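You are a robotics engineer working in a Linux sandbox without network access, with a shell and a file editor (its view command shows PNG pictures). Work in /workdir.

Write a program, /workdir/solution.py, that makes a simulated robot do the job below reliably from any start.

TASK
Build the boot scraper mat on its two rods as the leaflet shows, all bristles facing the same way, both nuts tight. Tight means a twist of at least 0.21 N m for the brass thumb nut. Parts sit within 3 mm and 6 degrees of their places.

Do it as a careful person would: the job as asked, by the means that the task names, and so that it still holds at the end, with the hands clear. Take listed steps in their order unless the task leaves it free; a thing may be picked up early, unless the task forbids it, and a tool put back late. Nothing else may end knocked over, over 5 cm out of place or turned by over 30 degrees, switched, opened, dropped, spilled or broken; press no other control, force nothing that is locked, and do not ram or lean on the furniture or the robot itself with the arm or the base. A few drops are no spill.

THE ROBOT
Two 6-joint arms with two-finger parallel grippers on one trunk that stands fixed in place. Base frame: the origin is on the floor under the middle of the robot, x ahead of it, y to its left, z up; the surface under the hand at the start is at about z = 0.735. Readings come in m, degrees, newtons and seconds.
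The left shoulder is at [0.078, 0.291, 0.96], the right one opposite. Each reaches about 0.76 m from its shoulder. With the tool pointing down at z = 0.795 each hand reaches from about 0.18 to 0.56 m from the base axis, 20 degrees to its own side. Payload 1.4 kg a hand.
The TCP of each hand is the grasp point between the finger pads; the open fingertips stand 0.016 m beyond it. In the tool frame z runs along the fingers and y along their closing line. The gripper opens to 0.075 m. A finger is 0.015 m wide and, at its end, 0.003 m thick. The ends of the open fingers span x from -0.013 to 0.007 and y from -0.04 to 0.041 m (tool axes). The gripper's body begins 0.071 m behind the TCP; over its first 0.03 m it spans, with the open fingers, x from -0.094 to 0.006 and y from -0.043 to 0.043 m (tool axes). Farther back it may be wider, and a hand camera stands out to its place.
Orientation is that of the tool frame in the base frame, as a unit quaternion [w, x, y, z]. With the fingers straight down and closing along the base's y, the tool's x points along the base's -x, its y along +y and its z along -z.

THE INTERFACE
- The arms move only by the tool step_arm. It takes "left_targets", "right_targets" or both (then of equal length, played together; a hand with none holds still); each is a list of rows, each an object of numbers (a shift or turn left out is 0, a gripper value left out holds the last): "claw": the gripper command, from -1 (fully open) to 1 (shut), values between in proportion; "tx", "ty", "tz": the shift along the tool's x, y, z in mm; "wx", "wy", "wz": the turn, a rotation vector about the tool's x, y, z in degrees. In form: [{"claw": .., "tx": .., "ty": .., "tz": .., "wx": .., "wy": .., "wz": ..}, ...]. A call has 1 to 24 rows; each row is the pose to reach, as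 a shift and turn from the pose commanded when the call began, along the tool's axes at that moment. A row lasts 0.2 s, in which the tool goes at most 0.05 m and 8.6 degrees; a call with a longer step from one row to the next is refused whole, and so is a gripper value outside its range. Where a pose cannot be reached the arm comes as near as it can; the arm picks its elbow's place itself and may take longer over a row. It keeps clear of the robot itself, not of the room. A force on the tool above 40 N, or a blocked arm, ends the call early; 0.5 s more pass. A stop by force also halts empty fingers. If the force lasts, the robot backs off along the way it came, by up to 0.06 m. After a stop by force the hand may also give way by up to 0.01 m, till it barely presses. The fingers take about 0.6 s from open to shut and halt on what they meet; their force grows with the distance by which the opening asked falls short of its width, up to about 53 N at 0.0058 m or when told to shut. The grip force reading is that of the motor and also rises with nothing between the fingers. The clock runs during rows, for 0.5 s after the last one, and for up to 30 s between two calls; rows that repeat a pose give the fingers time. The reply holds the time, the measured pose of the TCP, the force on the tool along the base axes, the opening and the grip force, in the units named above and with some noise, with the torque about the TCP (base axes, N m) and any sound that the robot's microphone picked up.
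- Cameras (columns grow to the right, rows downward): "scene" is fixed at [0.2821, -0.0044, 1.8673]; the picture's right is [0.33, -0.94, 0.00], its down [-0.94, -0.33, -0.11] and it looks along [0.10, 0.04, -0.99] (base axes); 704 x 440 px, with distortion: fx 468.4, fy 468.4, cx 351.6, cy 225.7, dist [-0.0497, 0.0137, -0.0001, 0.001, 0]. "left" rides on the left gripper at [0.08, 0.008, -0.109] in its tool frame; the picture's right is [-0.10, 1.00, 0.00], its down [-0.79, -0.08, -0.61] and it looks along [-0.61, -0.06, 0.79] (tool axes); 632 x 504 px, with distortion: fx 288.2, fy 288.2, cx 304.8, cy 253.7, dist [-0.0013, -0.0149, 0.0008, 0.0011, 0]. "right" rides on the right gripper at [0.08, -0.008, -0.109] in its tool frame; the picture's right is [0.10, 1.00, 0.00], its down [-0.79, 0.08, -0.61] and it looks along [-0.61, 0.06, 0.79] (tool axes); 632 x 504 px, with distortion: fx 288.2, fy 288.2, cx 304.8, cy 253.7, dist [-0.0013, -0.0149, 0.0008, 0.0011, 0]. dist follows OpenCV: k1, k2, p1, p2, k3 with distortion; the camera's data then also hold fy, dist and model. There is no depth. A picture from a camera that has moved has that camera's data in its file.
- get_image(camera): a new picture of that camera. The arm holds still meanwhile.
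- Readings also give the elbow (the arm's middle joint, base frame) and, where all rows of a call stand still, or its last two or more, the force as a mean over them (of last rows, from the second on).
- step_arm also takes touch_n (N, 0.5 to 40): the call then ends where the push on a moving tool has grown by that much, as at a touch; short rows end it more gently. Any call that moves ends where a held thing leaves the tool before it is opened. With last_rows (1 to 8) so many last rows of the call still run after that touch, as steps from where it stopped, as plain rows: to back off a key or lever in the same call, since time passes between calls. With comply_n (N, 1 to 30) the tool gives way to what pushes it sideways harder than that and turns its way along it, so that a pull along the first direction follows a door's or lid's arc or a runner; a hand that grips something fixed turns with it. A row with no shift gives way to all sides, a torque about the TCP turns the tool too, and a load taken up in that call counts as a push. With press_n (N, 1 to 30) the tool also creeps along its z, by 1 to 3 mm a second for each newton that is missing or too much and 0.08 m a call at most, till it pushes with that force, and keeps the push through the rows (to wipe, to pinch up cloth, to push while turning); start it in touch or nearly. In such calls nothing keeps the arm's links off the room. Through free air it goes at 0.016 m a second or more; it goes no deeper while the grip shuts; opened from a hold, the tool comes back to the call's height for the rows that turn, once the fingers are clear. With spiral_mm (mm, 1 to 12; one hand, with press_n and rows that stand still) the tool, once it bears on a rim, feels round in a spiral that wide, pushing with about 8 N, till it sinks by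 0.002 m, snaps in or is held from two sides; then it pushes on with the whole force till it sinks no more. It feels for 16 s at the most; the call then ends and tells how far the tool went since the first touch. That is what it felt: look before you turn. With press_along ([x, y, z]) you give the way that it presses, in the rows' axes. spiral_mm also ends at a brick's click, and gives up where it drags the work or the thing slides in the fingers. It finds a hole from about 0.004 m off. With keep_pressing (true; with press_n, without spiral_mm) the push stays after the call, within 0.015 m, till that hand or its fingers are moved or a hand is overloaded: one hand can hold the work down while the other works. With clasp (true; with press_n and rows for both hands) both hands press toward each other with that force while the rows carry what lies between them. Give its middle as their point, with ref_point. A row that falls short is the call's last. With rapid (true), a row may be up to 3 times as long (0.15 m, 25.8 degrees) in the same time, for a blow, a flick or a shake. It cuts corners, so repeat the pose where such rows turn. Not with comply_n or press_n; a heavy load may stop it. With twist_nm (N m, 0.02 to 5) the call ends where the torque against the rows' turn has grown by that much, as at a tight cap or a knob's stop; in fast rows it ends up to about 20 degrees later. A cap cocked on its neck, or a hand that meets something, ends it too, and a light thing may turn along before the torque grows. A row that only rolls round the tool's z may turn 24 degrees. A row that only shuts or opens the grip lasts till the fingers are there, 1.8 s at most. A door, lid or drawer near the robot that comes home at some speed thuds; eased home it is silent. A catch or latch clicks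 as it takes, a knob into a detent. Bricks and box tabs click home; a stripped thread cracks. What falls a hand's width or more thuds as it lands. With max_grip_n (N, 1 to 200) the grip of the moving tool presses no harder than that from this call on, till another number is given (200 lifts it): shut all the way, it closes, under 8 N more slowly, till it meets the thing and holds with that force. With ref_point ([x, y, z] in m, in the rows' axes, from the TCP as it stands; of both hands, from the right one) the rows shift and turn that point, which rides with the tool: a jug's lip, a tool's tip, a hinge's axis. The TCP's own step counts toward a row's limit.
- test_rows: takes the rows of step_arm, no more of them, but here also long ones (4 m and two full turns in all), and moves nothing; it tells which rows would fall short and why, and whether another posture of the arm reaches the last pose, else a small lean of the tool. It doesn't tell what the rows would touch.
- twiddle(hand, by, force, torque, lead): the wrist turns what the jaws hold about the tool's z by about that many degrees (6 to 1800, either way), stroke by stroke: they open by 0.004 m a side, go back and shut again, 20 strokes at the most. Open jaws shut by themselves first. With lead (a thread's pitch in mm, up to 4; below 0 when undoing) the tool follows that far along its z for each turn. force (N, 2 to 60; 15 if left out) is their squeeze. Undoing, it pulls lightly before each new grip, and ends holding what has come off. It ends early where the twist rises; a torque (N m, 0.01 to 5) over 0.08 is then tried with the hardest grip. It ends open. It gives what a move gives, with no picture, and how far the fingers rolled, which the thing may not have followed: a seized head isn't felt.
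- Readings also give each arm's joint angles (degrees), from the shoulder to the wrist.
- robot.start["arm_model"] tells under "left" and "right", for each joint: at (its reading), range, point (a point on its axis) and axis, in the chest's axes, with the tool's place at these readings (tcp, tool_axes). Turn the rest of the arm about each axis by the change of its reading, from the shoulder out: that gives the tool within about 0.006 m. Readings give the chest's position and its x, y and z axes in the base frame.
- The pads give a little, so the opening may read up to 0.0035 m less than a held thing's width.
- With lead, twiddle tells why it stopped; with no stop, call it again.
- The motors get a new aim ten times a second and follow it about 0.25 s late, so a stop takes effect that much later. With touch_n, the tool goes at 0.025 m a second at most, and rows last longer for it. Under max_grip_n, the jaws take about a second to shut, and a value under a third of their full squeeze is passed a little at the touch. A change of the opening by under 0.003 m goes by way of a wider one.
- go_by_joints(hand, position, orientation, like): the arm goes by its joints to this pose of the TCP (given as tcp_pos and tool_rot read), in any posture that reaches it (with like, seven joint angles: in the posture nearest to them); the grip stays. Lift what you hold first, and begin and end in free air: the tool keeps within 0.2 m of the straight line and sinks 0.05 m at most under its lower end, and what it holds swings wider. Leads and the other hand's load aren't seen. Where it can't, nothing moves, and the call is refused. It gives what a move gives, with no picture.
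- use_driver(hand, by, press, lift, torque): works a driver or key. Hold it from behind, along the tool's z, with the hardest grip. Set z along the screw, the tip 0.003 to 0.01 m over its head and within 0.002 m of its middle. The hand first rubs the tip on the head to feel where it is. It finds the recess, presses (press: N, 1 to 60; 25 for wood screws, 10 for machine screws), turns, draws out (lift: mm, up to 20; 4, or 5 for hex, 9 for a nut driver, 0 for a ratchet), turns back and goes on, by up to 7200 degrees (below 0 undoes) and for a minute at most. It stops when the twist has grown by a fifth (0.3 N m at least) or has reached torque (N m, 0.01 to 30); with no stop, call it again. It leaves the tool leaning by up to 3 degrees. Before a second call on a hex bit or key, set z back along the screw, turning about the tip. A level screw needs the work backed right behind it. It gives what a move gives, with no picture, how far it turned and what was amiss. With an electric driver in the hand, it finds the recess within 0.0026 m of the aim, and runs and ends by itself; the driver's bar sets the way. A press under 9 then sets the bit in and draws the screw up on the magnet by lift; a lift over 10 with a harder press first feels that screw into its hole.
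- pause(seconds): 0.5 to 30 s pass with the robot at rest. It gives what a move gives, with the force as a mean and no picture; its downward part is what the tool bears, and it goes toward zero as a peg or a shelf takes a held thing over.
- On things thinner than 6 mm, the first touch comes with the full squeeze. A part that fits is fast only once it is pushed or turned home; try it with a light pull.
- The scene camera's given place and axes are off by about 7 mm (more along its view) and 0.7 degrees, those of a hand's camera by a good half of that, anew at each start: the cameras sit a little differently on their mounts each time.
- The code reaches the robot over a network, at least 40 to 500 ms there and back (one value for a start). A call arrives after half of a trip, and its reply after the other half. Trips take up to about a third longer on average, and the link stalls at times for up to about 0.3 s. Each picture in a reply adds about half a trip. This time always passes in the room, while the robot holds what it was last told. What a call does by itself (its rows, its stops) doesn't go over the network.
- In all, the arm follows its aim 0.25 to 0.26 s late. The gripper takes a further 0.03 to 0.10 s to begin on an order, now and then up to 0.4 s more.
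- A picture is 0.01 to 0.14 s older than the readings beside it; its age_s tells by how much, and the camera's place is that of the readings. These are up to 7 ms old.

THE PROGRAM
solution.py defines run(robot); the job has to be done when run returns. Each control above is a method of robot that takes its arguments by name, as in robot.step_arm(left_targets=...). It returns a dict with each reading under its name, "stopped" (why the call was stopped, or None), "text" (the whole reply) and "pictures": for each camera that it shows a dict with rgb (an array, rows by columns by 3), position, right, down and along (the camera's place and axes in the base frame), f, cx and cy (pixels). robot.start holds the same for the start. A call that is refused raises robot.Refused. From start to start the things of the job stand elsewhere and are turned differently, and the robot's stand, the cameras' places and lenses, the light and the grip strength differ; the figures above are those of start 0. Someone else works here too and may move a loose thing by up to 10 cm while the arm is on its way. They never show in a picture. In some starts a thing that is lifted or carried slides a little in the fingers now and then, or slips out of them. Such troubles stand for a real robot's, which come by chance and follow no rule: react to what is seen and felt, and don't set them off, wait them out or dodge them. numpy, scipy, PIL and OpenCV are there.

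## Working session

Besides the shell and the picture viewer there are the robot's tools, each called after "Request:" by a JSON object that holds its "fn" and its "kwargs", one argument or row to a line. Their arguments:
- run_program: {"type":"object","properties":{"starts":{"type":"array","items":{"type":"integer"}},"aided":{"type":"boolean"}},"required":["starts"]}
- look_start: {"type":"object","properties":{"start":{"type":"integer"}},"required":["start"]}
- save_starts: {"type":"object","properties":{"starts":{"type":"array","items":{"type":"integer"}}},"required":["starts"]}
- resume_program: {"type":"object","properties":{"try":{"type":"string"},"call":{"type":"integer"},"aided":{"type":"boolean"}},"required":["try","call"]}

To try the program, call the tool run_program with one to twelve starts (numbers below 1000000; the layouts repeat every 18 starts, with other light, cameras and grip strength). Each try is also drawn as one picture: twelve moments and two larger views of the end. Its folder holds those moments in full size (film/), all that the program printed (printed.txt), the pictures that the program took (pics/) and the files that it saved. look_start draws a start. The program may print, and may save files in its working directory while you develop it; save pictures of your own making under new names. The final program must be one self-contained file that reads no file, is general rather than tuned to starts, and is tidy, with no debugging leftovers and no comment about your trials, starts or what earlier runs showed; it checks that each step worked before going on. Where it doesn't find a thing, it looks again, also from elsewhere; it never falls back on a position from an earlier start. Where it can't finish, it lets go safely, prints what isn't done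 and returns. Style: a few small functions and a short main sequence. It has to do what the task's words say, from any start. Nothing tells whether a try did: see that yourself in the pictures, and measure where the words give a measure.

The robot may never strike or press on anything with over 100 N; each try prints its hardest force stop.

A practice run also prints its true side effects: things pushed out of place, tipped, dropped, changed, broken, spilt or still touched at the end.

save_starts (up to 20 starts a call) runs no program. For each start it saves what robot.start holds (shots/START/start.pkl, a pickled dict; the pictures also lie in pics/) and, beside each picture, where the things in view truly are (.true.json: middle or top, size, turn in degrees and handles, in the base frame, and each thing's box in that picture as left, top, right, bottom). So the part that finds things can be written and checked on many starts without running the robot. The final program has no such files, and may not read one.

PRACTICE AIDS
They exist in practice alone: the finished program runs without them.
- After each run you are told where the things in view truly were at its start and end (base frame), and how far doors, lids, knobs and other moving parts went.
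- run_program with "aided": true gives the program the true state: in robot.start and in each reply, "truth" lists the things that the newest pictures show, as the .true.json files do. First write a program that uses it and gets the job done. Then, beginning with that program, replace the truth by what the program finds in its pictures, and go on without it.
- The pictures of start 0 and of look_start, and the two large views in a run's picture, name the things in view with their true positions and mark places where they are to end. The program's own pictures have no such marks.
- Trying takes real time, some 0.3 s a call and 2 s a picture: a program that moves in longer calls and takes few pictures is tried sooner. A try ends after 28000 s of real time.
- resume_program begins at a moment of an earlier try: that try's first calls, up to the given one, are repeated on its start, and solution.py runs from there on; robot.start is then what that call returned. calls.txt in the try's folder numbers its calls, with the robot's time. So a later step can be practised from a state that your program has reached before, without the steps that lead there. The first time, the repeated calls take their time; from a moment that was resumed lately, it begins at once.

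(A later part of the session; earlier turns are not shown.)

```bash
cd /workdir && ls -la . src tmp | head -100 && wc -l src/*.py tmp/x3.py && cat src/a_base.py
```

```text
.:
total 116
drwxr-xr-x  9 agent agent  4096 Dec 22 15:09 .
drwxr-xr-x 22 root  root   4096 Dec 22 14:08 ..
drwxr-xr-x  2 agent agent  4096 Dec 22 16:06 __pycache__
drwxr-xr-x  2 agent agent  4096 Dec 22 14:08 pics
drwxr-xr-x 19 agent agent  4096 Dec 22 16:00 runs
drwxr-xr-x 20 agent agent  4096 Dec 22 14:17 shots
-rw-r--r--  1 agent agent 79273 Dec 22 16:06 solution.py
drwxr-xr-x  2 agent agent  4096 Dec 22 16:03 src
drwxr-xr-x  3 agent agent  4096 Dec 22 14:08 start0
drwxr-xr-x  2 agent agent  4096 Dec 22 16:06 tmp

src:
total 112
drwxr-xr-x 2 agent agent  4096 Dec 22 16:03 .
drwxr-xr-x 9 agent agent  4096 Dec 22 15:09 ..
-rw-r--r-- 1 agent agent 12961 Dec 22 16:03 a_base.py
-rw-r--r-- 1 agent agent  4503 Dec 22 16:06 a_debug.py
-rw-r--r-- 1 agent agent 15313 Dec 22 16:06 b_view.py
-rw-r--r-- 1 agent agent  5218 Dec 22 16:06 c_model.py
-rw-r--r-- 1 agent agent  5389 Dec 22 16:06 d_parts.py
-rw-r--r-- 1 agent agent  5504 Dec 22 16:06 e_arm.py
-rw-r--r-- 1 agent agent  8938 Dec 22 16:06 f_cell.py
-rw-r--r-- 1 agent agent  2619 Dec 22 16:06 g_survey.py
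-rw-r--r-- 1 agent agent  4799 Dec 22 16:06 h_pick.py
-rw-r--r-- 1 agent agent  5904 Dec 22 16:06 i_thread.py
-rw-r--r-- 1 agent agent  4273 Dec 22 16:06 j_long.py

tmp:
total 142776
drwxr-xr-x 2 agent agent     4096 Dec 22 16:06 .
drwxr-xr-x 9 agent agent     4096 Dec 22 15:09 ..
-rw-r--r-- 1 agent agent  1441775 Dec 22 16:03 a.png
-rw-r--r-- 1 agent agent  1366621 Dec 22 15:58 b.png
-rw-r--r-- 1 agent agent    12099 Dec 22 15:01 ba.pkl
-rw-r--r-- 1 agent agent     3453 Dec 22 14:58 ba.py
-rw-r--r-- 1 agent agent     1952 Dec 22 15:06 ba2.py
-rw-r--r-- 1 agent agent     1054 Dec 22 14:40 col.py
-rw-r--r-- 1 agent agent     1281 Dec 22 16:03 dev.py
-rw-r--r-- 1 agent agent     1066 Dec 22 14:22 e1.py
-rw-r--r-- 1 agent agent     1700 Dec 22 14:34 e2.py
-rw-r--r-- 1 agent agent      357 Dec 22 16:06 ed.py
-rw-r--r-- 1 agent agent      659 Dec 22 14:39 f2.py
-rw-r--r-- 1 agent agent     1861 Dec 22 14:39 f3.py
-rw-r--r-- 1 agent agent     1544 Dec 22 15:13 fake.py
-rw-r--r-- 1 agent agent     2156 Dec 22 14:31 fitk.py
-rw-r--r-- 1 agent agent      724 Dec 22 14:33 fr.py
-rw-r--r-- 1 agent agent      573 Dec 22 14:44 g1.py
-rw-r--r-- 1 agent agent      963 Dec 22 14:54 g2.py
-rw-r--r-- 1 agent agent     1338 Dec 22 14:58 g3.py
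-rw-r--r-- 1 agent agent     1097 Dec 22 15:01 g4.py
-rw-r--r-- 1 agent agent     1954 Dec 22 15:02 g5.py
-rw-r--r-- 1 agent agent     1213 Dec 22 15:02 g6.py
-rw-r--r-- 1 agent agent     1595 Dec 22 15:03 g7.py
-rw-r--r-- 1 agent agent      662 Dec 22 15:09 g8.py
-rw-r--r-- 1 agent agent     2573 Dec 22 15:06 g9.py
-rw-r--r-- 1 agent agent     1289 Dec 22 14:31 geo.py
-rw-r--r-- 1 agent agent     1236 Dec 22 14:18 kin.py
-rw-r--r-- 1 agent agent  1047926 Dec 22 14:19 l011.png
-rw-r--r-- 1 agent agent  1141753 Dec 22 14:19 l015.png
-rw-r--r-- 1 agent agent  1008139 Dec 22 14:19 l019.png
-rw-r--r-- 1 agent agent     2554 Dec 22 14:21 lib0.py
-rw-r--r-- 1 agent agent     1658 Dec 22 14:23 lib1.py
-rw-r--r-- 1 agent agent  2478243 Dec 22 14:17 m0.png
-rw-r--r-- 1 agent agent  2498827 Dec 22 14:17 m1.png
-rw-r--r-- 1 agent agent  2414379 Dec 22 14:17 m2.png
-rwxr-xr-x 1 agent agent      120 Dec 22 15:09 mk.sh
-rw-r--r-- 1 agent agent      698 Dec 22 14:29 mont.py
-rw-r--r-- 1 agent agent 65969395 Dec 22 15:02 mounts.pkl
-rw-r--r-- 1 agent agent     1853 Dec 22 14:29 pnp.py
-rw-r--r-- 1 agent agent     3994 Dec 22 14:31 pnp2.py
-rw-r--r-- 1 agent agent      932 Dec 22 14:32 reach.py
-rw-r--r-- 1 agent agent      242 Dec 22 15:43 sh.py
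-rw-r--r-- 1 agent agent      697 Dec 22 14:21 t1.py
-rw-r--r-- 1 agent agent      629 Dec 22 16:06 t10.py
-rw-r--r-- 1 agent agent      735 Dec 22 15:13 t2.py
-rw-r--r-- 1 agent agent     1543 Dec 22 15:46 t3.py
-rw-r--r-- 1 agent agent      931 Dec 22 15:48 t4.py
-rw-r--r-- 1 agent agent      983 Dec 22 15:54 t5.py
-rw-r--r-- 1 agent agent     2161 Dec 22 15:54 t6.py
-rw-r--r-- 1 agent agent      990 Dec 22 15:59 t7.py
-rw-r--r-- 1 agent agent      395 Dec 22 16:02 t8.py
-rw-r--r-- 1 agent agent     1482 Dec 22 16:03 t9.py
-rw-r--r-- 1 agent agent    46804 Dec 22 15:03 truth.pkl
-rw-r--r-- 1 agent agent 66561531 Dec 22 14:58 views.pkl
-rw-r--r-- 1 agent agent      491 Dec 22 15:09 x1.py
-rw-r--r-- 1 agent agent     2426 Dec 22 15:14 x2.py
-rw-r--r-- 1 agent agent     3852 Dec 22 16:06 x3.py
-rw-r--r-- 1 agent agent      888 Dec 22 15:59 x4.py
  266 src/a_base.py
   65 src/a_debug.py
  285 src/b_view.py
  102 src/c_model.py
   97 src/d_parts.py
  116 src/e_arm.py
  161 src/f_cell.py
   54 src/g_survey.py
  113 src/h_pick.py
  112 src/i_thread.py
   74 src/j_long.py
   89 tmp/x3.py
 1534 total
"""Builds the boot scraper mat on its two rods.

Places are 4x4 poses in the fixture's frame: the origin lies on the board under the middle of the
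base slat, x points away from the robot, y to its left, z up. Lengths are metres, angles degrees.
"""
from collections import namedtuple
from copy import copy
from itertools import product

import cv2
import numpy as np
from numpy.linalg import inv, norm
from scipy.linalg import block_diag
from scipy.optimize import linprog
from scipy.sparse.csgraph import dijkstra
from scipy.spatial.transform import Rotation

RNG = np.random.default_rng(0)


class Failed(Exception):
    """A step did not work."""


# ---------------------------------------------------------------- poses

def shift(x=0.0, y=0.0, z=0.0):
    pose = np.eye(4)
    pose[:3, 3] = x, y, z
    return pose


def turn(axis, degrees):
    """Turns about axis 0, 1 or 2: one pose for each angle given."""
    angle = np.radians(degrees)
    pose = np.tile(np.eye(4), np.shape(angle) + (1, 1))
    i, j = (axis + 1) % 3, (axis + 2) % 3
    pose[..., i, i] = pose[..., j, j] = np.cos(angle)
    pose[..., j, i], pose[..., i, j] = np.sin(angle), -np.sin(angle)
    return pose


def to_pose(step):
    """Poses from steps: a shift, then a rotation vector."""
    steps = np.array(step, float).reshape(-1, 6)
    poses = np.tile(np.eye(4), (len(steps), 1, 1))
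    poses[:, :3, :3], poses[:, :3, 3] = Rotation.from_rotvec(steps[:, 3:], degrees=True).as_matrix(), steps[:, :3]
    return poses.reshape(np.shape(step)[:-1] + (4, 4))


def to_step(pose):
    turns = Rotation.from_matrix(pose[..., :3, :3].reshape(-1, 3, 3)).as_rotvec(degrees=True)
    return np.concatenate([pose[..., :3, 3], turns.reshape(pose.shape[:-2] + (3,))], -1)


def place(pose, points):
    return points @ np.swapaxes(pose[..., :3, :3], -1, -2) + pose[..., None, :3, 3]


def unit(vectors):
    return vectors / (norm(vectors, axis=-1, keepdims=True) + 1e-12)


def heading(pose):
    return np.degrees(np.arctan2(pose[1, 0], pose[0, 0]))


def pointing(yaw, lean):
    """The tool pointing down, leant forward by lean and turned by yaw; its fingers close level."""
    return turn(2, yaw) @ turn(1, 180.0 - np.asarray(lean))


# ---------------------------------------------------------------- shapes

Box = namedtuple('Box', 'middle half colour')
Round = namedtuple('Round', 'middle radius half colour')
Ridge = namedtuple('Ridge', 'corners outward colour')

TABLE_Z, BOARD_LEVEL = -0.012, 0.747
ROD_Y, ROD_RADIUS, ROD_TOP = 0.095, 0.0039, 0.216
BASE_TOP = 0.018
BOARD = Box((-0.038, 0.0005, TABLE_Z / 2), (0.1665, 0.3985, -TABLE_Z / 2), 'board')
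BASE = Box((0, 0, 0.0086), (0.0179, 0.1347, 0.0086), 'dark')
RAILS = [Box((side * 0.0255, 0, 0.007), (0.0069, 0.0945, 0.007), 'light') for side in (1, -1)]
STOPS = [Box((0, side * 0.1424, 0.007), (0.0128, 0.0064, 0.007), 'light') for side in (1, -1)]
RODS = [Round((0, side * ROD_Y, 0.117), ROD_RADIUS, 0.0985, 'any') for side in (1, -1)]
PEGS = [Round((x, 0.142, 0.006), 0.0068, 0.006, 'light') for x in (-0.155, -0.09)]

Outline = namedtuple('Outline', 'points outward weight colour')


def box_outline(box, eye):
    """The edges of a box that show from eye; its rims weigh more than its creases."""
    half, eye = np.array(box.half), eye - box.middle
    for axis, *signs in product(range(3), (1, -1), (1, -1)):
        across = [(axis + 1) % 3, (axis + 2) % 3]
        facing = signs * eye[across] > half[across]
        if facing.any():
            count = int(np.clip(half[axis] / 0.005, 2, 30))
            points = np.zeros((count, 3))
            points[:, across] = signs * half[across]
            points[:, axis] = np.linspace(-1, 1, count) * (half[axis] - 0.003)
            outward = unit(np.cross(np.eye(3)[axis], points - eye))
            outward *= np.sign((outward * (points - points * np.eye(3)[axis])).sum(1))[:, None]
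            foot = axis != 2 and points[0, 2] < 0
            faint = foot or facing.all() or box.colour == 'coir'
            yield points + box.middle, outward, 0.4 if faint else 1.0, '' if facing.all() else box.colour


def round_outline(body, eye):
    """The rims and flanks of an upright cylinder that show from eye; with no height it is a hole's mouth."""
    eye = eye - body.middle
    angles = np.linspace(0, 2 * np.pi, 32 if body.radius > 0.008 else 16, endpoint=False)
    radial = np.c_[np.cos(angles), np.sin(angles), 0 * angles]
    near = radial @ eye > body.radius
    for end in (1, -1) if body.half else (1,):
        points = radial * body.radius + [0, 0, end * body.half]
        outward = unit(np.cross(np.cross([0, 0, 1], radial), points - eye))
        open_end = end * eye[2] > body.half
        outward *= np.sign(outward @ [0, 0, end] * ~np.bool_(open_end) + (outward * radial).sum(1) * open_end)[:, None]
        rim = (near != open_end) if body.half else np.full(len(near), open_end)
        yield points[rim] + body.middle, outward[rim], 1.0, body.colour
        if open_end and body.half > 0.004 and body.radius > 0.008:
            yield points[near] + body.middle, outward[near], 0.4, ''
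    if body.half > 0.002 and norm(eye[:2]) > body.radius:
        heights = np.linspace(-1, 1, int(np.clip(body.half / 0.0012, 3, 50))) * (body.half - 0.0015)
        for side in (1, -1):
            angle = np.arctan2(eye[1], eye[0]) + side * np.arccos(body.radius / norm(eye[:2]))
            outward = np.tile([np.cos(angle), np.sin(angle), 0], (len(heights), 1))
            yield outward * body.radius + np.outer(heights, [0, 0, 1]) + body.middle, outward, 1.0, body.colour


def ridge_outline(ridge, eye):
    """A chain of straight edges that always shows."""
    for start, end in zip(ridge.corners, ridge.corners[1:]):
        points = np.linspace(start, end, int(norm(np.subtract(end, start)) / 0.002) + 2)
        outward = unit(np.cross(np.subtract(end, start), points - eye))
        yield points, outward * np.sign(outward @ ridge.outward)[:, None], 1.0, ridge.colour


def outline(shape, eye):
    """Points along the edges of a shape (a list of boxes, rounds and ridges), seen from eye in its own frame."""
    tracers = {Box: box_outline, Round: round_outline, Ridge: ridge_outline}
    edges = [edge for body in shape for edge in tracers[type(body)](body, eye)]
    counts = [len(edge[0]) for edge in edges]
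    points, outward, weight, colour = zip(*edges)
    return Outline(np.vstack(points), np.vstack(outward), np.repeat(weight, counts), np.repeat(colour, counts))


def blocks_of(shape, pose=np.eye(4)):
    """A shape's solid bodies, each as a pose, half sizes and a radius by which it is wider all round."""
    return [(pose @ shift(*body.middle), np.array(body.half), 0.0) if isinstance(body, Box) else
            (pose @ shift(*body.middle), np.array([0, 0, body.half]), body.radius)
            for body in shape if not isinstance(body, Ridge) and body.half]


def gap_to_blocks(balls, blocks):
    """For each set of balls, the least distance to the blocks, up to 0.06 m."""
    flat = balls.reshape(-1, 4)
    gaps = np.full(len(flat), 0.06)
    low, high = flat[:, :3].T - flat[:, 3] - 0.06, flat[:, :3].T + flat[:, 3] + 0.06
    for pose, half, radius in blocks:
        reach = abs(pose[:3, :3]) @ half + radius
        near = np.flatnonzero(low[2] < pose[2, 3] + reach[2])
        for axis in (0, 1):
            near = near[(low[axis, near] < pose[axis, 3] + reach[axis]) & (high[axis, near] > pose[axis, 3] - reach[axis])]
        x, y, z = np.maximum(abs((flat[near, :3] - pose[:3, 3]) @ pose[:3, :3]) - half, 0).T
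        gaps[near] = np.minimum(gaps[near], np.hypot(np.maximum(np.hypot(x, y) - radius, 0), z) - flat[near, 3])
    return gaps.reshape(balls.shape[:-1]).min(-1)


def gap_to_balls(balls, others):
    """For each set of balls, the least distance to the other balls."""
    balls, others = balls.astype(np.float32), others.astype(np.float32)
    squares = (balls[..., :3] ** 2).sum(-1)[..., None] + (others[..., :3] ** 2).sum(-1)[..., None, :]
    apart = np.sqrt(abs(squares - 2 * balls[..., :3] @ np.swapaxes(others[..., :3], -1, -2)))
    return ((apart - others[..., None, :, 3]).min(-1) - balls[..., 3]).min(-1)


def place_balls(pose, balls):
    centres = place(pose, balls[:, :3])
    return np.concatenate([centres, np.broadcast_to(balls[:, 3:], centres.shape[:-1] + (1,))], -1)


# ---------------------------------------------------------------- the arm's build

READ_ZERO = np.array([0, 0, 90, 0, 90, 0])
READ_RANGE = np.array([[-148, -70, 22, -88, 2, -118], [173, 118, 175, 88, 178, 118]])
UPPER_ARM, FOREARM, WRIST = 0.264, (0.245, 0.06), 0.074
FLANGE = turn(1, 90) @ shift(0.044, 0, 0.1664)
FINGERTIP, FULL_OPENING = 0.016, 0.075
LINKS = ((2, shift()), (1, shift(0.02)), (1, shift(z=UPPER_ARM)), (1, shift(FOREARM[0], 0, FOREARM[1])),
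         (2, shift(WRIST)), (0, shift()))


def link_frames(joints):
    """The frames of the six links and of the tool, from the foot of the arm."""
    frames, pose = [], np.eye(4)
    for k, (axis, offset) in enumerate(LINKS):
        pose = pose @ offset @ turn(axis, joints[..., k])
        frames.append(pose)
    return frames + [pose @ FLANGE]


def solve_joints(tool):
    """The joint angles, elbow up, for tool poses from the foot of the arm; NaN where out of reach."""
    hand = tool @ inv(FLANGE)
    swing = np.degrees(np.arctan2(hand[..., 1, 3], hand[..., 0, 3]))
    hand = turn(2, -swing) @ hand
    pitch = np.arctan2(-hand[..., 2, 0], hand[..., 0, 0])
    out, up = hand[..., 0, 3] - 0.02 - WRIST * np.cos(pitch), hand[..., 2, 3] + WRIST * np.sin(pitch)
    forearm = np.hypot(*FOREARM)
    bend = (out ** 2 + up ** 2 - UPPER_ARM ** 2 - forearm ** 2) / (2 * UPPER_ARM * forearm)
    bend = np.arccos(np.where(abs(bend) < 1, bend, np.nan))
    shoulder = np.degrees(np.arctan2(out, up) - np.arctan2(forearm * np.sin(bend), UPPER_ARM + forearm * np.cos(bend)))
    elbow = np.degrees(bend + np.arctan2(FOREARM[1], FOREARM[0])) - 90
    wrist = (np.degrees(pitch) - shoulder - elbow + 180) % 360 - 180
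    yaw = np.degrees(np.arcsin(np.clip(hand[..., 1, 0], -1, 1)))
    rolled = turn(2, -yaw) @ turn(1, -np.degrees(pitch)) @ hand
    roll = np.degrees(np.arctan2(rolled[..., 2, 1], rolled[..., 1, 1]))
    return np.stack([swing, shoulder, elbow, wrist, yaw, roll], -1)


def gravity_torques(joints):
    """Roughly what the arm's own weight puts on each joint, in N m."""
    frames = link_frames(joints)
    masses = ((1, (0, 0, 0.13), 1.5), (2, (0.12, 0, 0.05), 1.0), (3, (0.05, 0, 0.02), 0.5), (5, (0.05, 0, 0), 1.0))
    torques = np.zeros(np.shape(joints))
    for (k, (axis, _)), (link, centre, mass) in product(enumerate(LINKS), masses):
        if link >= k:
            lever = (frames[link] @ np.r_[centre, 1])[..., :3] - frames[k][..., :3, 3]
            torques[..., k] += (np.cross(lever, [0, 0, -9.8 * mass]) * frames[k][..., :3, axis]).sum(-1)
    return torques


def beads(start, end, radius, count=None):
    """Balls (x, y, z, radius) in a row."""
    count = count or int(norm(np.subtract(end, start)) / (1.2 * radius)) + 2
    return np.c_[np.linspace(start, end, count), np.full(count, radius)]


def hand_balls(opening):
    """Balls that fill the gripper and its camera, in the tool's frame."""
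    balls = [beads((-0.044, 0, -0.105), (-0.044, 0, -0.19), 0.031), beads((-0.01, 0, -0.118), (0.07, 0, -0.118), 0.007),
             beads((0.087, 0, -0.118), (0.087, 0, -0.118), 0.018, 1), beads((-0.082, -0.01, -0.095), (-0.082, 0.01, -0.095), 0.016)]
    balls += [beads((-0.084, y, -0.073), (-0.005, y, -0.073), 0.014) for y in (-0.031, -0.01, 0.01, 0.031)]
    rows = ((0.0145, -0.005, 0.0015), (0.011, -0.009, 0.002), (0.006, -0.014, 0.0025), (0, -0.02, 0.003),
            (-0.008, -0.028, 0.0038), (-0.018, -0.038, 0.005), (-0.031, -0.053, 0.008), (-0.048, -0.096, 0.0125))
    for side, (z, back, radius) in product((1, -1), rows):
        y = side * (opening / 2 + radius)
        balls.append(beads((back + radius, y, z), (0.007 - radius, y, z), radius, 5 if z > -0.005 else 6))
    return np.vstack(balls)


LINK_BALLS = {1: beads((0, 0, 0.035), (0, 0, UPPER_ARM), 0.042, 7),
              2: np.vstack([beads((0, 0, 0), (0.04, 0, 0.05), 0.048), beads((0.08, 0, 0.06), (0.245, 0, 0.06), 0.038)]),
              3: np.vstack([beads((0, 0, 0), (0.03, 0, 0.02), 0.04), beads((WRIST, 0, 0.05), (WRIST, 0, 0.07), 0.034)])}


def finger_edges(opening):
    """The rims of the two fingers as the hand's own camera sees them, in the tool's frame."""
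    outer = np.array([(7, 2.3, 12), (7, 5.9, -8), (7, 10.1, -20), (7, 19.7, -45)]) / 1000
    inner = np.array([(-6.3, 0, 14.2), (-16, 0, 4), (-23, 0, -6), (-34.5, 0, -25)]) / 1000
    tip = np.array([(7, 1.6, 13.6), (7, 0.2, 13.6)]) / 1000
    return [Ridge((corners + [0, opening / 2, 0]) * [1, side, 1], np.multiply(outward, [1, side, 1]), 'black')
            for side in (1, -1) for corners, outward in ((outer, (0, 1, 0)), (inner, (0, -1, 0)), (tip, (0, 0, 1)))]
```

```bash
cd /workdir && cat src/a_debug.py src/b_view.py
```

```text
import pickle, time, os
np.set_printoptions(suppress=True, linewidth=220, precision=4, legacy='1.25')
LOGF = open('debug.txt', 'w') if __name__ != 'dev' else None
SENDS = open('sends.pkl', 'wb') if __name__ != 'dev' else None
STATE = dict(t=0, n=0, calls=0, t0=time.time())
MM = np.array([1e3, 1e3, 1e3, 1, 1, 1])
def STEP(pose): return (to_step(pose) * MM).round(1)
def DEBUG(*a):
    if LOGF is not None or STATE.get('loud'): print('[%d %.0fs c%.0f]' % (STATE['calls'], STATE['t'], time.process_time()), *a, file=LOGF, flush=True)
def TRACE(arm, batch, options, reply):
    if LOGF is None: return
    STATE['t'] = reply['t']
    extra = [l for l in reply['text'].split('\n') if not l.startswith(('t:', 'left_', 'right_', 'chest', 'left joints allow', 'right joints allow'))]
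    DEBUG('   send', arm.name[0], len(batch), options or '', 'err', ((link_frames(arm.read)[-1] - link_frames(batch[-1])[-1])[:3, 3] * 1e3).round(1),
          'F', reply[arm.name + '_contact_force'], 'M', reply[arm.name + '_moment'], 'w', arm.opening, reply['stopped'] or '', *extra)
    pickle.dump((STATE['calls'], arm.name, np.array(batch), arm.read, arm.joints, options, {k: v for k, v in reply.items() if k not in ('pictures', 'truth')}, arm.load and arm.load.kind.name), SENDS); SENDS.flush()
def SHOW(tag, views, shape, pose, zoom=None):
    if LOGF is None: return
    STATE['n'] += 1; ims = []
    for view in views:
        k = 1.5 if zoom is None else 4
        im = cv2.resize(view.picture['rgb'], None, fx=k, fy=k, interpolation=cv2.INTER_CUBIC)
        for u, v in (view.project(place(pose, view.edges(shape, pose)[0].points)) + .5) * k - .5:
            cv2.circle(im, (int(round(u * 16)), int(round(v * 16))), 14 if zoom is None or zoom < .1 else 30, (0, 255, 0), -1, cv2.LINE_AA, 4)
        if zoom is not None:
            u, v = np.clip(view.project(pose[:3, 3]) * k, 0, im.shape[1::-1]).astype(int); r = int(np.clip(zoom * k * 288 / norm(view.eye - pose[:3, 3]), 20, 1200))
            im = cv2.warpAffine(im, np.array([[1., 0, r - u], [0, 1, r - v]]), (2 * r, 2 * r))
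            im = cv2.resize(im, (600, 600), interpolation=cv2.INTER_AREA)
        ims.append(im[::-1, ::-1, ::-1])
    name = 'v%03d_%d_%s.jpg' % (STATE['n'], STATE['calls'], tag); cv2.imwrite(name, np.hstack(ims)); DEBUG('   show', name)
def DUMP(name, data):
    if LOGF is not None: pickle.dump(data, open(name + '.pkl', 'wb'))
def VIEWS(tag, views, *more):
    DUMP('w%d_%s' % (STATE['calls'], tag), ([(v.picture, v.pose, v.white, v.balls, v.blocks, v.spread) for v in views], *more))
class COUNTED:
    def __init__(self, robot): self.robot, self.start, self.Refused = robot, robot.start, robot.Refused
    def __getattr__(self, name):
        def call(**k):
            STATE['calls'] += 1
            return getattr(self.robot, name)(**k)
        return call
def CHECKPOINT(cell, tag=''):
    if LOGF is None: return
    cell.arms[0].send(np.array([cell.arms[0].aim]))
    DEBUG('CHECKPOINT', STATE['calls'], tag)
    DUMP('state%d' % STATE['calls'], dict(calls=STATE['calls'], cell={k: v for k, v in cell.__dict__.items() if k not in ('robot', 'parts', 'arms')},
        models=[arm.model.__dict__ | {'sightings': [tuple(s) for s in arm.model.sightings]} for arm in cell.arms],
        arms=[{k: v for k, v in a.__dict__.items() if k not in ('robot', 'model', 'other', 'load', 'reply', 'view')} for a in cell.arms],
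        pictures={a.name: a.view.picture for a in cell.arms}, loads=[cell.parts.index(a.load) if a.load else None for a in cell.arms],
        parts=[p.__dict__ | {'kind': p.kind.name} for p in cell.parts]))
def RESTORE(robot, path):
    state = pickle.load(open(path, 'rb')); now = robot.start
    robot.start = pickle.load(open('/workdir/shots/0/start.pkl', 'rb'))
    cell = Cell(robot); robot.start = now
    cell.__dict__.update(state['cell']); STATE['calls'] = state['calls']
    for p in state['parts']:
        part = Part(next(k for k in KINDS if k.name == p['kind']), p['pose']); part.__dict__.update({k: v for k, v in p.items() if k != 'kind'}); cell.parts.append(part)
    for arm, model, data, load in zip(cell.arms, state['models'], state['arms'], state['loads']):
        arm.model.__dict__.update(model); arm.model.sightings = [Sighting(*s) for s in model['sightings']]
        arm.__dict__.update(data); arm.load = None if load is None else cell.parts[load]
        if LOGF is not None: arm.note(now)
        arm.view = View(state['pictures'][arm.name], np.eye(4), arm.white)
    return cell


# ---------------------------------------------------------------- pictures

EDGE_NOISE = 0.8
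EXACT = np.zeros((6, 6))


def ramp(value, low, high):
    """0 at low, 1 at high."""
    return np.clip((value - low) / (high - low), 0, 1)


def colour_maps(rgb, white):
    """How much each pixel looks like each material, judged against the board's colour."""
    tone = np.log((rgb + 3) / (white + 3)).astype(np.float32)
    light, red, yellow = tone[..., 1], tone[..., 0] - tone[..., 1], tone[..., 1] - tone[..., 2]
    wood, golden = ramp(red, 0.12, 0.2) * ramp(red, 0.75, 0.6), yellow - red
    return {'board': ramp(red, 0.17, 0.09) * ramp(light, -0.75, -0.3) * ramp(yellow, -0.12, -0.03) * ramp(yellow, 0.25, 0.13),
            'dark': wood * ramp(golden, 0.05, -0.04) * ramp(light, -0.25, -0.5),
            'light': wood * ramp(golden, -0.04, 0.03) * ramp(golden, 0.25, 0.15) * ramp(light, -1.4, -1.0),
            'coir': wood * ramp(golden, 0.12, 0.22) * ramp(golden, 0.7, 0.5),
            'brass': ramp(golden, 0.4, 0.6),
            'black': ramp(red, 0.22, 0.12) * ramp(yellow, 0.3, 0.15) * ramp(light, -0.75, -1.1)}


def given_pose(picture):
    pose = shift(*picture['position'])
    pose[:3, :3] = Rotation.from_matrix(np.c_[picture['right'], picture['down'], picture['along']]).as_matrix()
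    return pose


class View:
    """A picture, the pose of its camera, how far things may seem off in it, and what hides them: balls and blocks."""

    def __init__(self, picture, pose, white=None, balls=np.zeros((0, 4)), blocks=()):
        self.picture, self.pose, self.balls, self.blocks = picture, pose, balls, list(blocks)
        self.spread = EXACT
        self.rgb = cv2.GaussianBlur(picture['rgb'].astype(np.float32), (0, 0), 0.6)
        self.white = self.board_colour() if white is None else white
        self.maps = colour_maps(cv2.GaussianBlur(self.rgb, (0, 0), 0.7), self.white)

    def board_colour(self):
        """The board is the brighter part of what shows where it should lie."""
        points = RNG.uniform((-0.18, -0.3, 0), (0.1, 0.3, 0), (3000, 3))
        colours = self.sample(self.rgb, self.project(points[None, self.sees(points) | (np.arange(3000) == 0)]))[0]
        return np.median(colours[colours[:, 1] >= np.percentile(colours[:, 1], 50)], axis=0)

    def but(self, **changes):
        view = copy(self)
        vars(view).update(changes)
        return view

    def behind(self, blocks):
        return self.but(blocks=self.blocks + blocks)

    def corrected(self, fit, floor):
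        """The view as it is known after a fit of fixed things; that is no better than floor."""
        return self.but(pose=inv(fit.pose) @ self.pose, spread=widened(fit.spread, doubt(floor, floor, 100 * floor, 100 * floor)))

    @property
    def eye(self):
        return self.pose[:3, 3]

    def project(self, points):
        local = (points - self.eye) @ self.pose[:3, :3]
        depth = np.maximum(local[..., 2], 1e-3)
        x, y = local[..., 0] / depth, local[..., 1] / depth
        lens = self.picture
        k1, k2, p1, p2, k3 = lens['dist']
        r2 = np.minimum(x * x + y * y, 2.8)
        bulge = 1 + r2 * (k1 + r2 * (k2 + r2 * k3))
        return np.stack([lens['f'] * (x * bulge + 2 * p1 * x * y + p2 * (r2 + 2 * x * x)) + lens['cx'],
                         lens['fy'] * (y * bulge + 2 * p2 * x * y + p1 * (r2 + 2 * y * y)) + lens['cy']], -1)

    def sample(self, image, pixels, smooth=cv2.INTER_LINEAR):
        if not pixels.size:
            return np.zeros(pixels.shape[:-1] + image.shape[2:], np.float32)
        return cv2.remap(image, pixels.astype(np.float32), None, smooth, borderMode=cv2.BORDER_REPLICATE)

    def framed(self, points, border=4):
        pixels = self.project(points)
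        inside = (pixels > border) & (pixels < np.array(self.rgb.shape[1::-1]) - border)
        return inside.all(-1) & ((points - self.eye) @ self.pose[:3, 2] > 0.02)

    def sees(self, points, blocks=()):
        return self.framed(points) & ~hidden(self.eye, points, self.balls, self.blocks + list(blocks))

    def edges(self, shape, pose):
        """The part of a shape's outline that shows, and the size of a pixel at each of its points."""
        edge = outline(shape, (inv(pose) @ self.pose)[:3, 3])
        points = place(pose, edge.points)
        shown = self.sees(points, blocks_of(shape, pose))
        return Outline(*(field[shown] for field in edge)), norm(points[shown] - self.eye, axis=1) / self.picture['f']

    def contrast(self, edge, pixel, poses, width):
        """For each pose, how well the outline parts the shape's colours from their surroundings."""
        reach = edge.outward * (pixel * width)[:, None]
        inner, outer = (self.project(place(poses, edge.points + side * reach)) for side in (-1, 1))
        score = np.zeros(inner.shape[:-1], np.float32)
        for colour in set(edge.colour) - {''}:
            own = edge.colour == colour
            image = cv2.GaussianBlur(self.maps.get(colour, self.rgb), (0, 0), width / 2)
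            step = self.sample(image, inner[:, own]) - self.sample(image, outer[:, own])
            score[:, own] = step if colour in self.maps else np.tanh(norm(step, axis=-1) / 40)
        return score @ edge.weight

    def foresee(self, shape, pose, spread):
        """What would be left of a doubt about a shape's pose after fitting it to this view."""
        edge, pixel = self.edges(shape, pose)
        slopes = np.c_[edge.outward, np.radians(np.cross(edge.points, edge.outward))] * (edge.weight / pixel / EDGE_NOISE)[:, None]
        return np.linalg.cholesky(inv(slopes.T @ slopes + inv(spread @ spread.T)))

    def trace(self, points, outward, span):
        """The sharpest change of colour near each outline point: its pixel, its normal, whether it is clear."""
        pixels = self.project(points)
        normal = unit(self.project(points + 1e-4 * outward) - pixels)
        offsets = np.arange(-span - 1, span + 1.1, 0.5)
        line = pixels[:, None] + normal[:, None] * offsets[:, None]
        along = (normal[:, ::-1] * [1, -1])[:, None]
        profile = sum(self.sample(self.rgb, line + k * along, cv2.INTER_CUBIC) for k in (-1, 0, 1)) / 3
        slope = norm(profile[:, 2:] - profile[:, :-2], axis=2)
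        peaks = slope[:, 1:-1] * (slope[:, 1:-1] >= np.maximum(slope[:, :-2], slope[:, 2:]))
        best = (peaks * np.exp(-(offsets[2:-2] / span) ** 2)).argmax(1)
        before, top, after = (slope[np.arange(len(best)), best + k] for k in range(3))
        offset = offsets[best + 2] + np.clip(0.25 * (before - after) / np.minimum(before - 2 * top + after, -1e-6), -0.5, 0.5)
        return pixels + normal * offset[:, None], normal, peaks[np.arange(len(best)), best] > 5


def hidden(eye, points, balls, blocks):
    """Whether a ball or a block lies between the eye and each point."""
    rays, lengths = unit(points - eye), norm(points - eye, axis=1)
    centres = balls[:, :3] - eye
    ahead = rays @ centres.T
    depth = (balls[:, 3] * 1.1 + 0.001) ** 2 - (centres ** 2).sum(1) + ahead ** 2
    ball = (depth > 0) & (ahead > 0) & (ahead - np.sqrt(abs(depth)) < lengths[:, None])
    covered = (ball & (norm(centres, axis=1) > balls[:, 3] + 0.02)).any(1)
    for pose, half, radius in blocks:
        start, local = (eye - pose[:3, 3]) @ pose[:3, :3], rays @ pose[:3, :3] + 1e-9
        near, far = np.sort([(side * (half + [radius, radius, 0] - 0.0004) - start) / local for side in (1, -1)], 0)
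        near, far = near.max(1), far.min(1)
        if radius:
            level = (local[:, :2] ** 2).sum(1)
            nearest = -local[:, :2] @ start[:2] / level
            chord = np.sqrt(np.maximum(nearest ** 2 - (start[:2] @ start[:2] - (radius - 0.0004) ** 2) / level, 0))
            near, far = np.maximum(near, nearest - chord), np.minimum(far, nearest + chord)
        covered |= (near < np.minimum(far, lengths - 0.001)) & (far > 0)
    return covered


def doubt(across, up, tilt, yaw):
    """How far a pose may be off: a matrix that turns unit noise into steps."""
    return np.diag([across, across, up, tilt, tilt, yaw]) + 1e-6 * np.eye(6)


def widened(*spreads):
    """The sum of several doubts about the same pose."""
    return np.linalg.cholesky(sum(spread @ spread.T for spread in spreads))


def narrowed(spread, other):
    """What is left of two doubts about the same pose."""
    return inv(np.linalg.cholesky(inv(spread @ spread.T) + inv(other @ other.T))).T


def carried(pose, spread):
    """A doubt about the fixture's frame, as it tells on a pose in that frame."""
    return to_step(inv(pose) @ to_pose(1e-3 * spread.T) @ pose).T / 1e-3


def search(views, shape, pose, spread, widths, lead=0.0, tries=200):
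    """Finds a shape's pose within about spread by trying ever nearer ones; lead scatters where it begins."""
    best, scatter = lead * RNG.normal(size=spread.shape[1]), np.eye(spread.shape[1])
    for width in widths:
        seen = [(view, *view.edges(shape, pose @ to_pose(spread @ best))) for view in views]
        for _ in range(3):
            steps = np.vstack([best, RNG.multivariate_normal(best, scatter, tries)])
            poses = pose @ to_pose(steps @ spread.T)
            scores = sum(view.contrast(edge, pixel, poses, width) for view, edge, pixel in seen) - 0.5 * (steps ** 2).sum(1)
            good = steps[np.argsort(-scores)[:tries // 12]]
            best, scatter = good[0], (good - good[0]).T @ (good - good[0]) / len(good) + 0.15 * scatter
    return pose @ to_pose(spread @ best)


class Fit(namedtuple('Fit', 'pose spread shown met contrast slopes misses')):
    """A shape laid on pictures: for each one, how much outline shows, how much of it met an edge, and the step in
    colour across it. The misses that are left, with their slopes, hold for a fit to a single picture."""

    @property
    def support(self):
        return self.met.sum() / (self.shown.sum() + 1)

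    @property
    def merit(self):
        return self.support * self.contrast


NUDGE = np.array([1e-5] * 3 + [1e-3] * 3)
NUDGES = to_pose(np.vstack([np.zeros(6), np.diag(NUDGE)]))


def misses_of(view, pose, edge, pixels, normal, clear, span):
    """By how many pixels an outline misses the traced edges, and those misses and their slopes, weighted."""
    miss = ((view.project(place(pose @ NUDGES, edge.points)) - pixels) * normal).sum(-1)
    trust = edge.weight * clear / np.sqrt(1 + (miss[0] / (0.25 * span)) ** 2) / EDGE_NOISE
    return np.where(clear, miss[0], np.inf), miss[0] * trust, ((miss[1:] - miss[0]) * trust).T / NUDGE


def refine(views, shape, prior, spread, pose=None, spans=(2.5, 2, 1.5)):
    """Lays a shape's outline on the edges in the pictures, keeping it within about spread of the prior pose."""
    pose = prior if pose is None else pose
    stiffness = inv(np.linalg.cholesky(spread @ spread.T))
    drifts, count = np.zeros((len(views), 6)), len(views)
    levers = [carried(pose, view.spread) for view in views]

    def seeming():
        return [pose @ to_pose(lever @ drift) for lever, drift in zip(levers, drifts)]

    for span in spans:
        edges = [view.edges(shape, seen) for view, seen in zip(views, seeming())]
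        traces = [view.trace(place(seen, edge.points), edge.outward @ seen[:3, :3].T, span)
                  for view, seen, (edge, _) in zip(views, seeming(), edges)]
        for _ in range(4):
            plain, misses, slopes = zip(*(misses_of(view, seen, edge, *trace, span)
                                          for view, seen, (edge, _), trace in zip(views, seeming(), edges, traces)))
            system = np.block([[np.vstack(slopes), block_diag(*map(np.dot, slopes, levers))],
                               [block_diag(stiffness, np.eye(6 * count))]])
            step = np.linalg.lstsq(system, -np.hstack([*misses, stiffness @ to_step(inv(prior) @ pose), *drifts]), rcond=None)[0]
            pose, drifts = pose @ to_pose(step[:6]), drifts + step[6:].reshape(-1, 6)
    shown = np.array([edge.weight.sum() for edge, _ in edges])
    met = np.array([edge.weight @ (abs(miss) < 0.8) for (edge, _), miss in zip(edges, plain)])
    contrast = sum(view.contrast(*edge, seen[None], 2)[0] for view, edge, seen in zip(views, edges, seeming()))
    contrast /= sum(edge.weight[edge.colour != ''].sum() for edge, _ in edges) + 1
    basis, brief = np.linalg.qr(np.vstack([slopes[0], np.zeros((6, 6))]))
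    return Fit(pose, np.linalg.cholesky(inv(system.T @ system)[:6, :6]), shown, met, contrast, brief,
               basis[:-6].T @ (misses[0] + slopes[0] @ step[:6]))


def locate(views, shape, prior, spread, widths, attempts, near=None):
    """The best fit of several searches; it ends early once two of them agree on a good one."""
    fits = [refine(views, shape, prior, spread, spans=(4, 3, 2, 1.5))]
    for attempt in range(attempts):
        found = search(views, shape, prior, spread if near is None else near, widths, lead=0.8 * (attempt % 2))
        fits = sorted(fits + [refine(views, shape, prior, spread, found)], key=lambda fit: -fit.merit)
        if fits[1].support > 0.72 and fits[1].merit > 0.94 * fits[0].merit:
            break
    return fits[0]


CELL = 0.0025
GROUND = np.stack(np.meshgrid(np.arange(-0.38, 0.24, CELL), np.arange(-0.7, 0.7, CELL), 0.01, indexing='ij'), -1)[:, :, 0]


def top_view(views):
    """The views' colour maps laid on the board's plane and blended, the nearer and steeper ones counting more."""
    plan, total = {}, 1e-3
    for view in views:
        coarse = GROUND[2::4, 2::4]
        rays = view.eye - coarse
        worth = view.sees(coarse.reshape(-1, 3)).reshape(coarse.shape[:2]) * rays[..., 2] ** 2 / norm(rays, axis=2) ** 4
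        worth = cv2.resize(cv2.erode(worth, np.ones((2, 2))), GROUND.shape[1::-1]).astype(np.float32)
        pixels, total = view.project(GROUND), total + worth
        plan = {colour: plan.get(colour, 0) + worth * view.sample(image, pixels) for colour, image in view.maps.items()}
    return {colour: image / total for colour, image in plan.items()}


def likely_places(plan, shape, yaws, count):
    """The poses at which the top view looks most like the shape."""
    size = int(max(norm(pose[:2, 3]) + norm(half[:2]) + radius for pose, half, radius in blocks_of(shape)) / CELL) + 9
    window = np.stack(np.meshgrid(*[np.arange(-size, size + 1) * CELL] * 2, 0, indexing='ij'), -1)[:, :, 0]
    scores = []
    for yaw in yaws:
        gaps = {}
        for body in (body for body in shape if body.half):
            (pose, half, radius), = blocks_of([body], turn(2, yaw))
            gap = norm(np.maximum(abs(place(inv(pose), window)) - half, 0)[..., :2], axis=2) - radius
            gaps[body.colour] = np.minimum(gaps.get(body.colour, 1), gap)
        nearest = np.min(list(gaps.values()), axis=0)
        rim = (nearest > 0.006) & (nearest < 0.018)
        scores.append(sum(cv2.filter2D(plan[colour], -1, (gap <= 0) / (gap <= 0).sum() - rim / rim.sum())
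                          for colour, gap in gaps.items()) / len(gaps))
    best, which = np.max(scores, axis=0), np.argmax(scores, axis=0)
    peaks = np.argwhere((best == cv2.dilate(best, np.ones((9, 9)))) & (best > 0.1))
    peaks = sorted(map(tuple, peaks), key=lambda peak: -best[peak])[:count]
    return [shift(*GROUND[peak][:2]) @ turn(2, yaws[which[peak]]) for peak in peaks]
```

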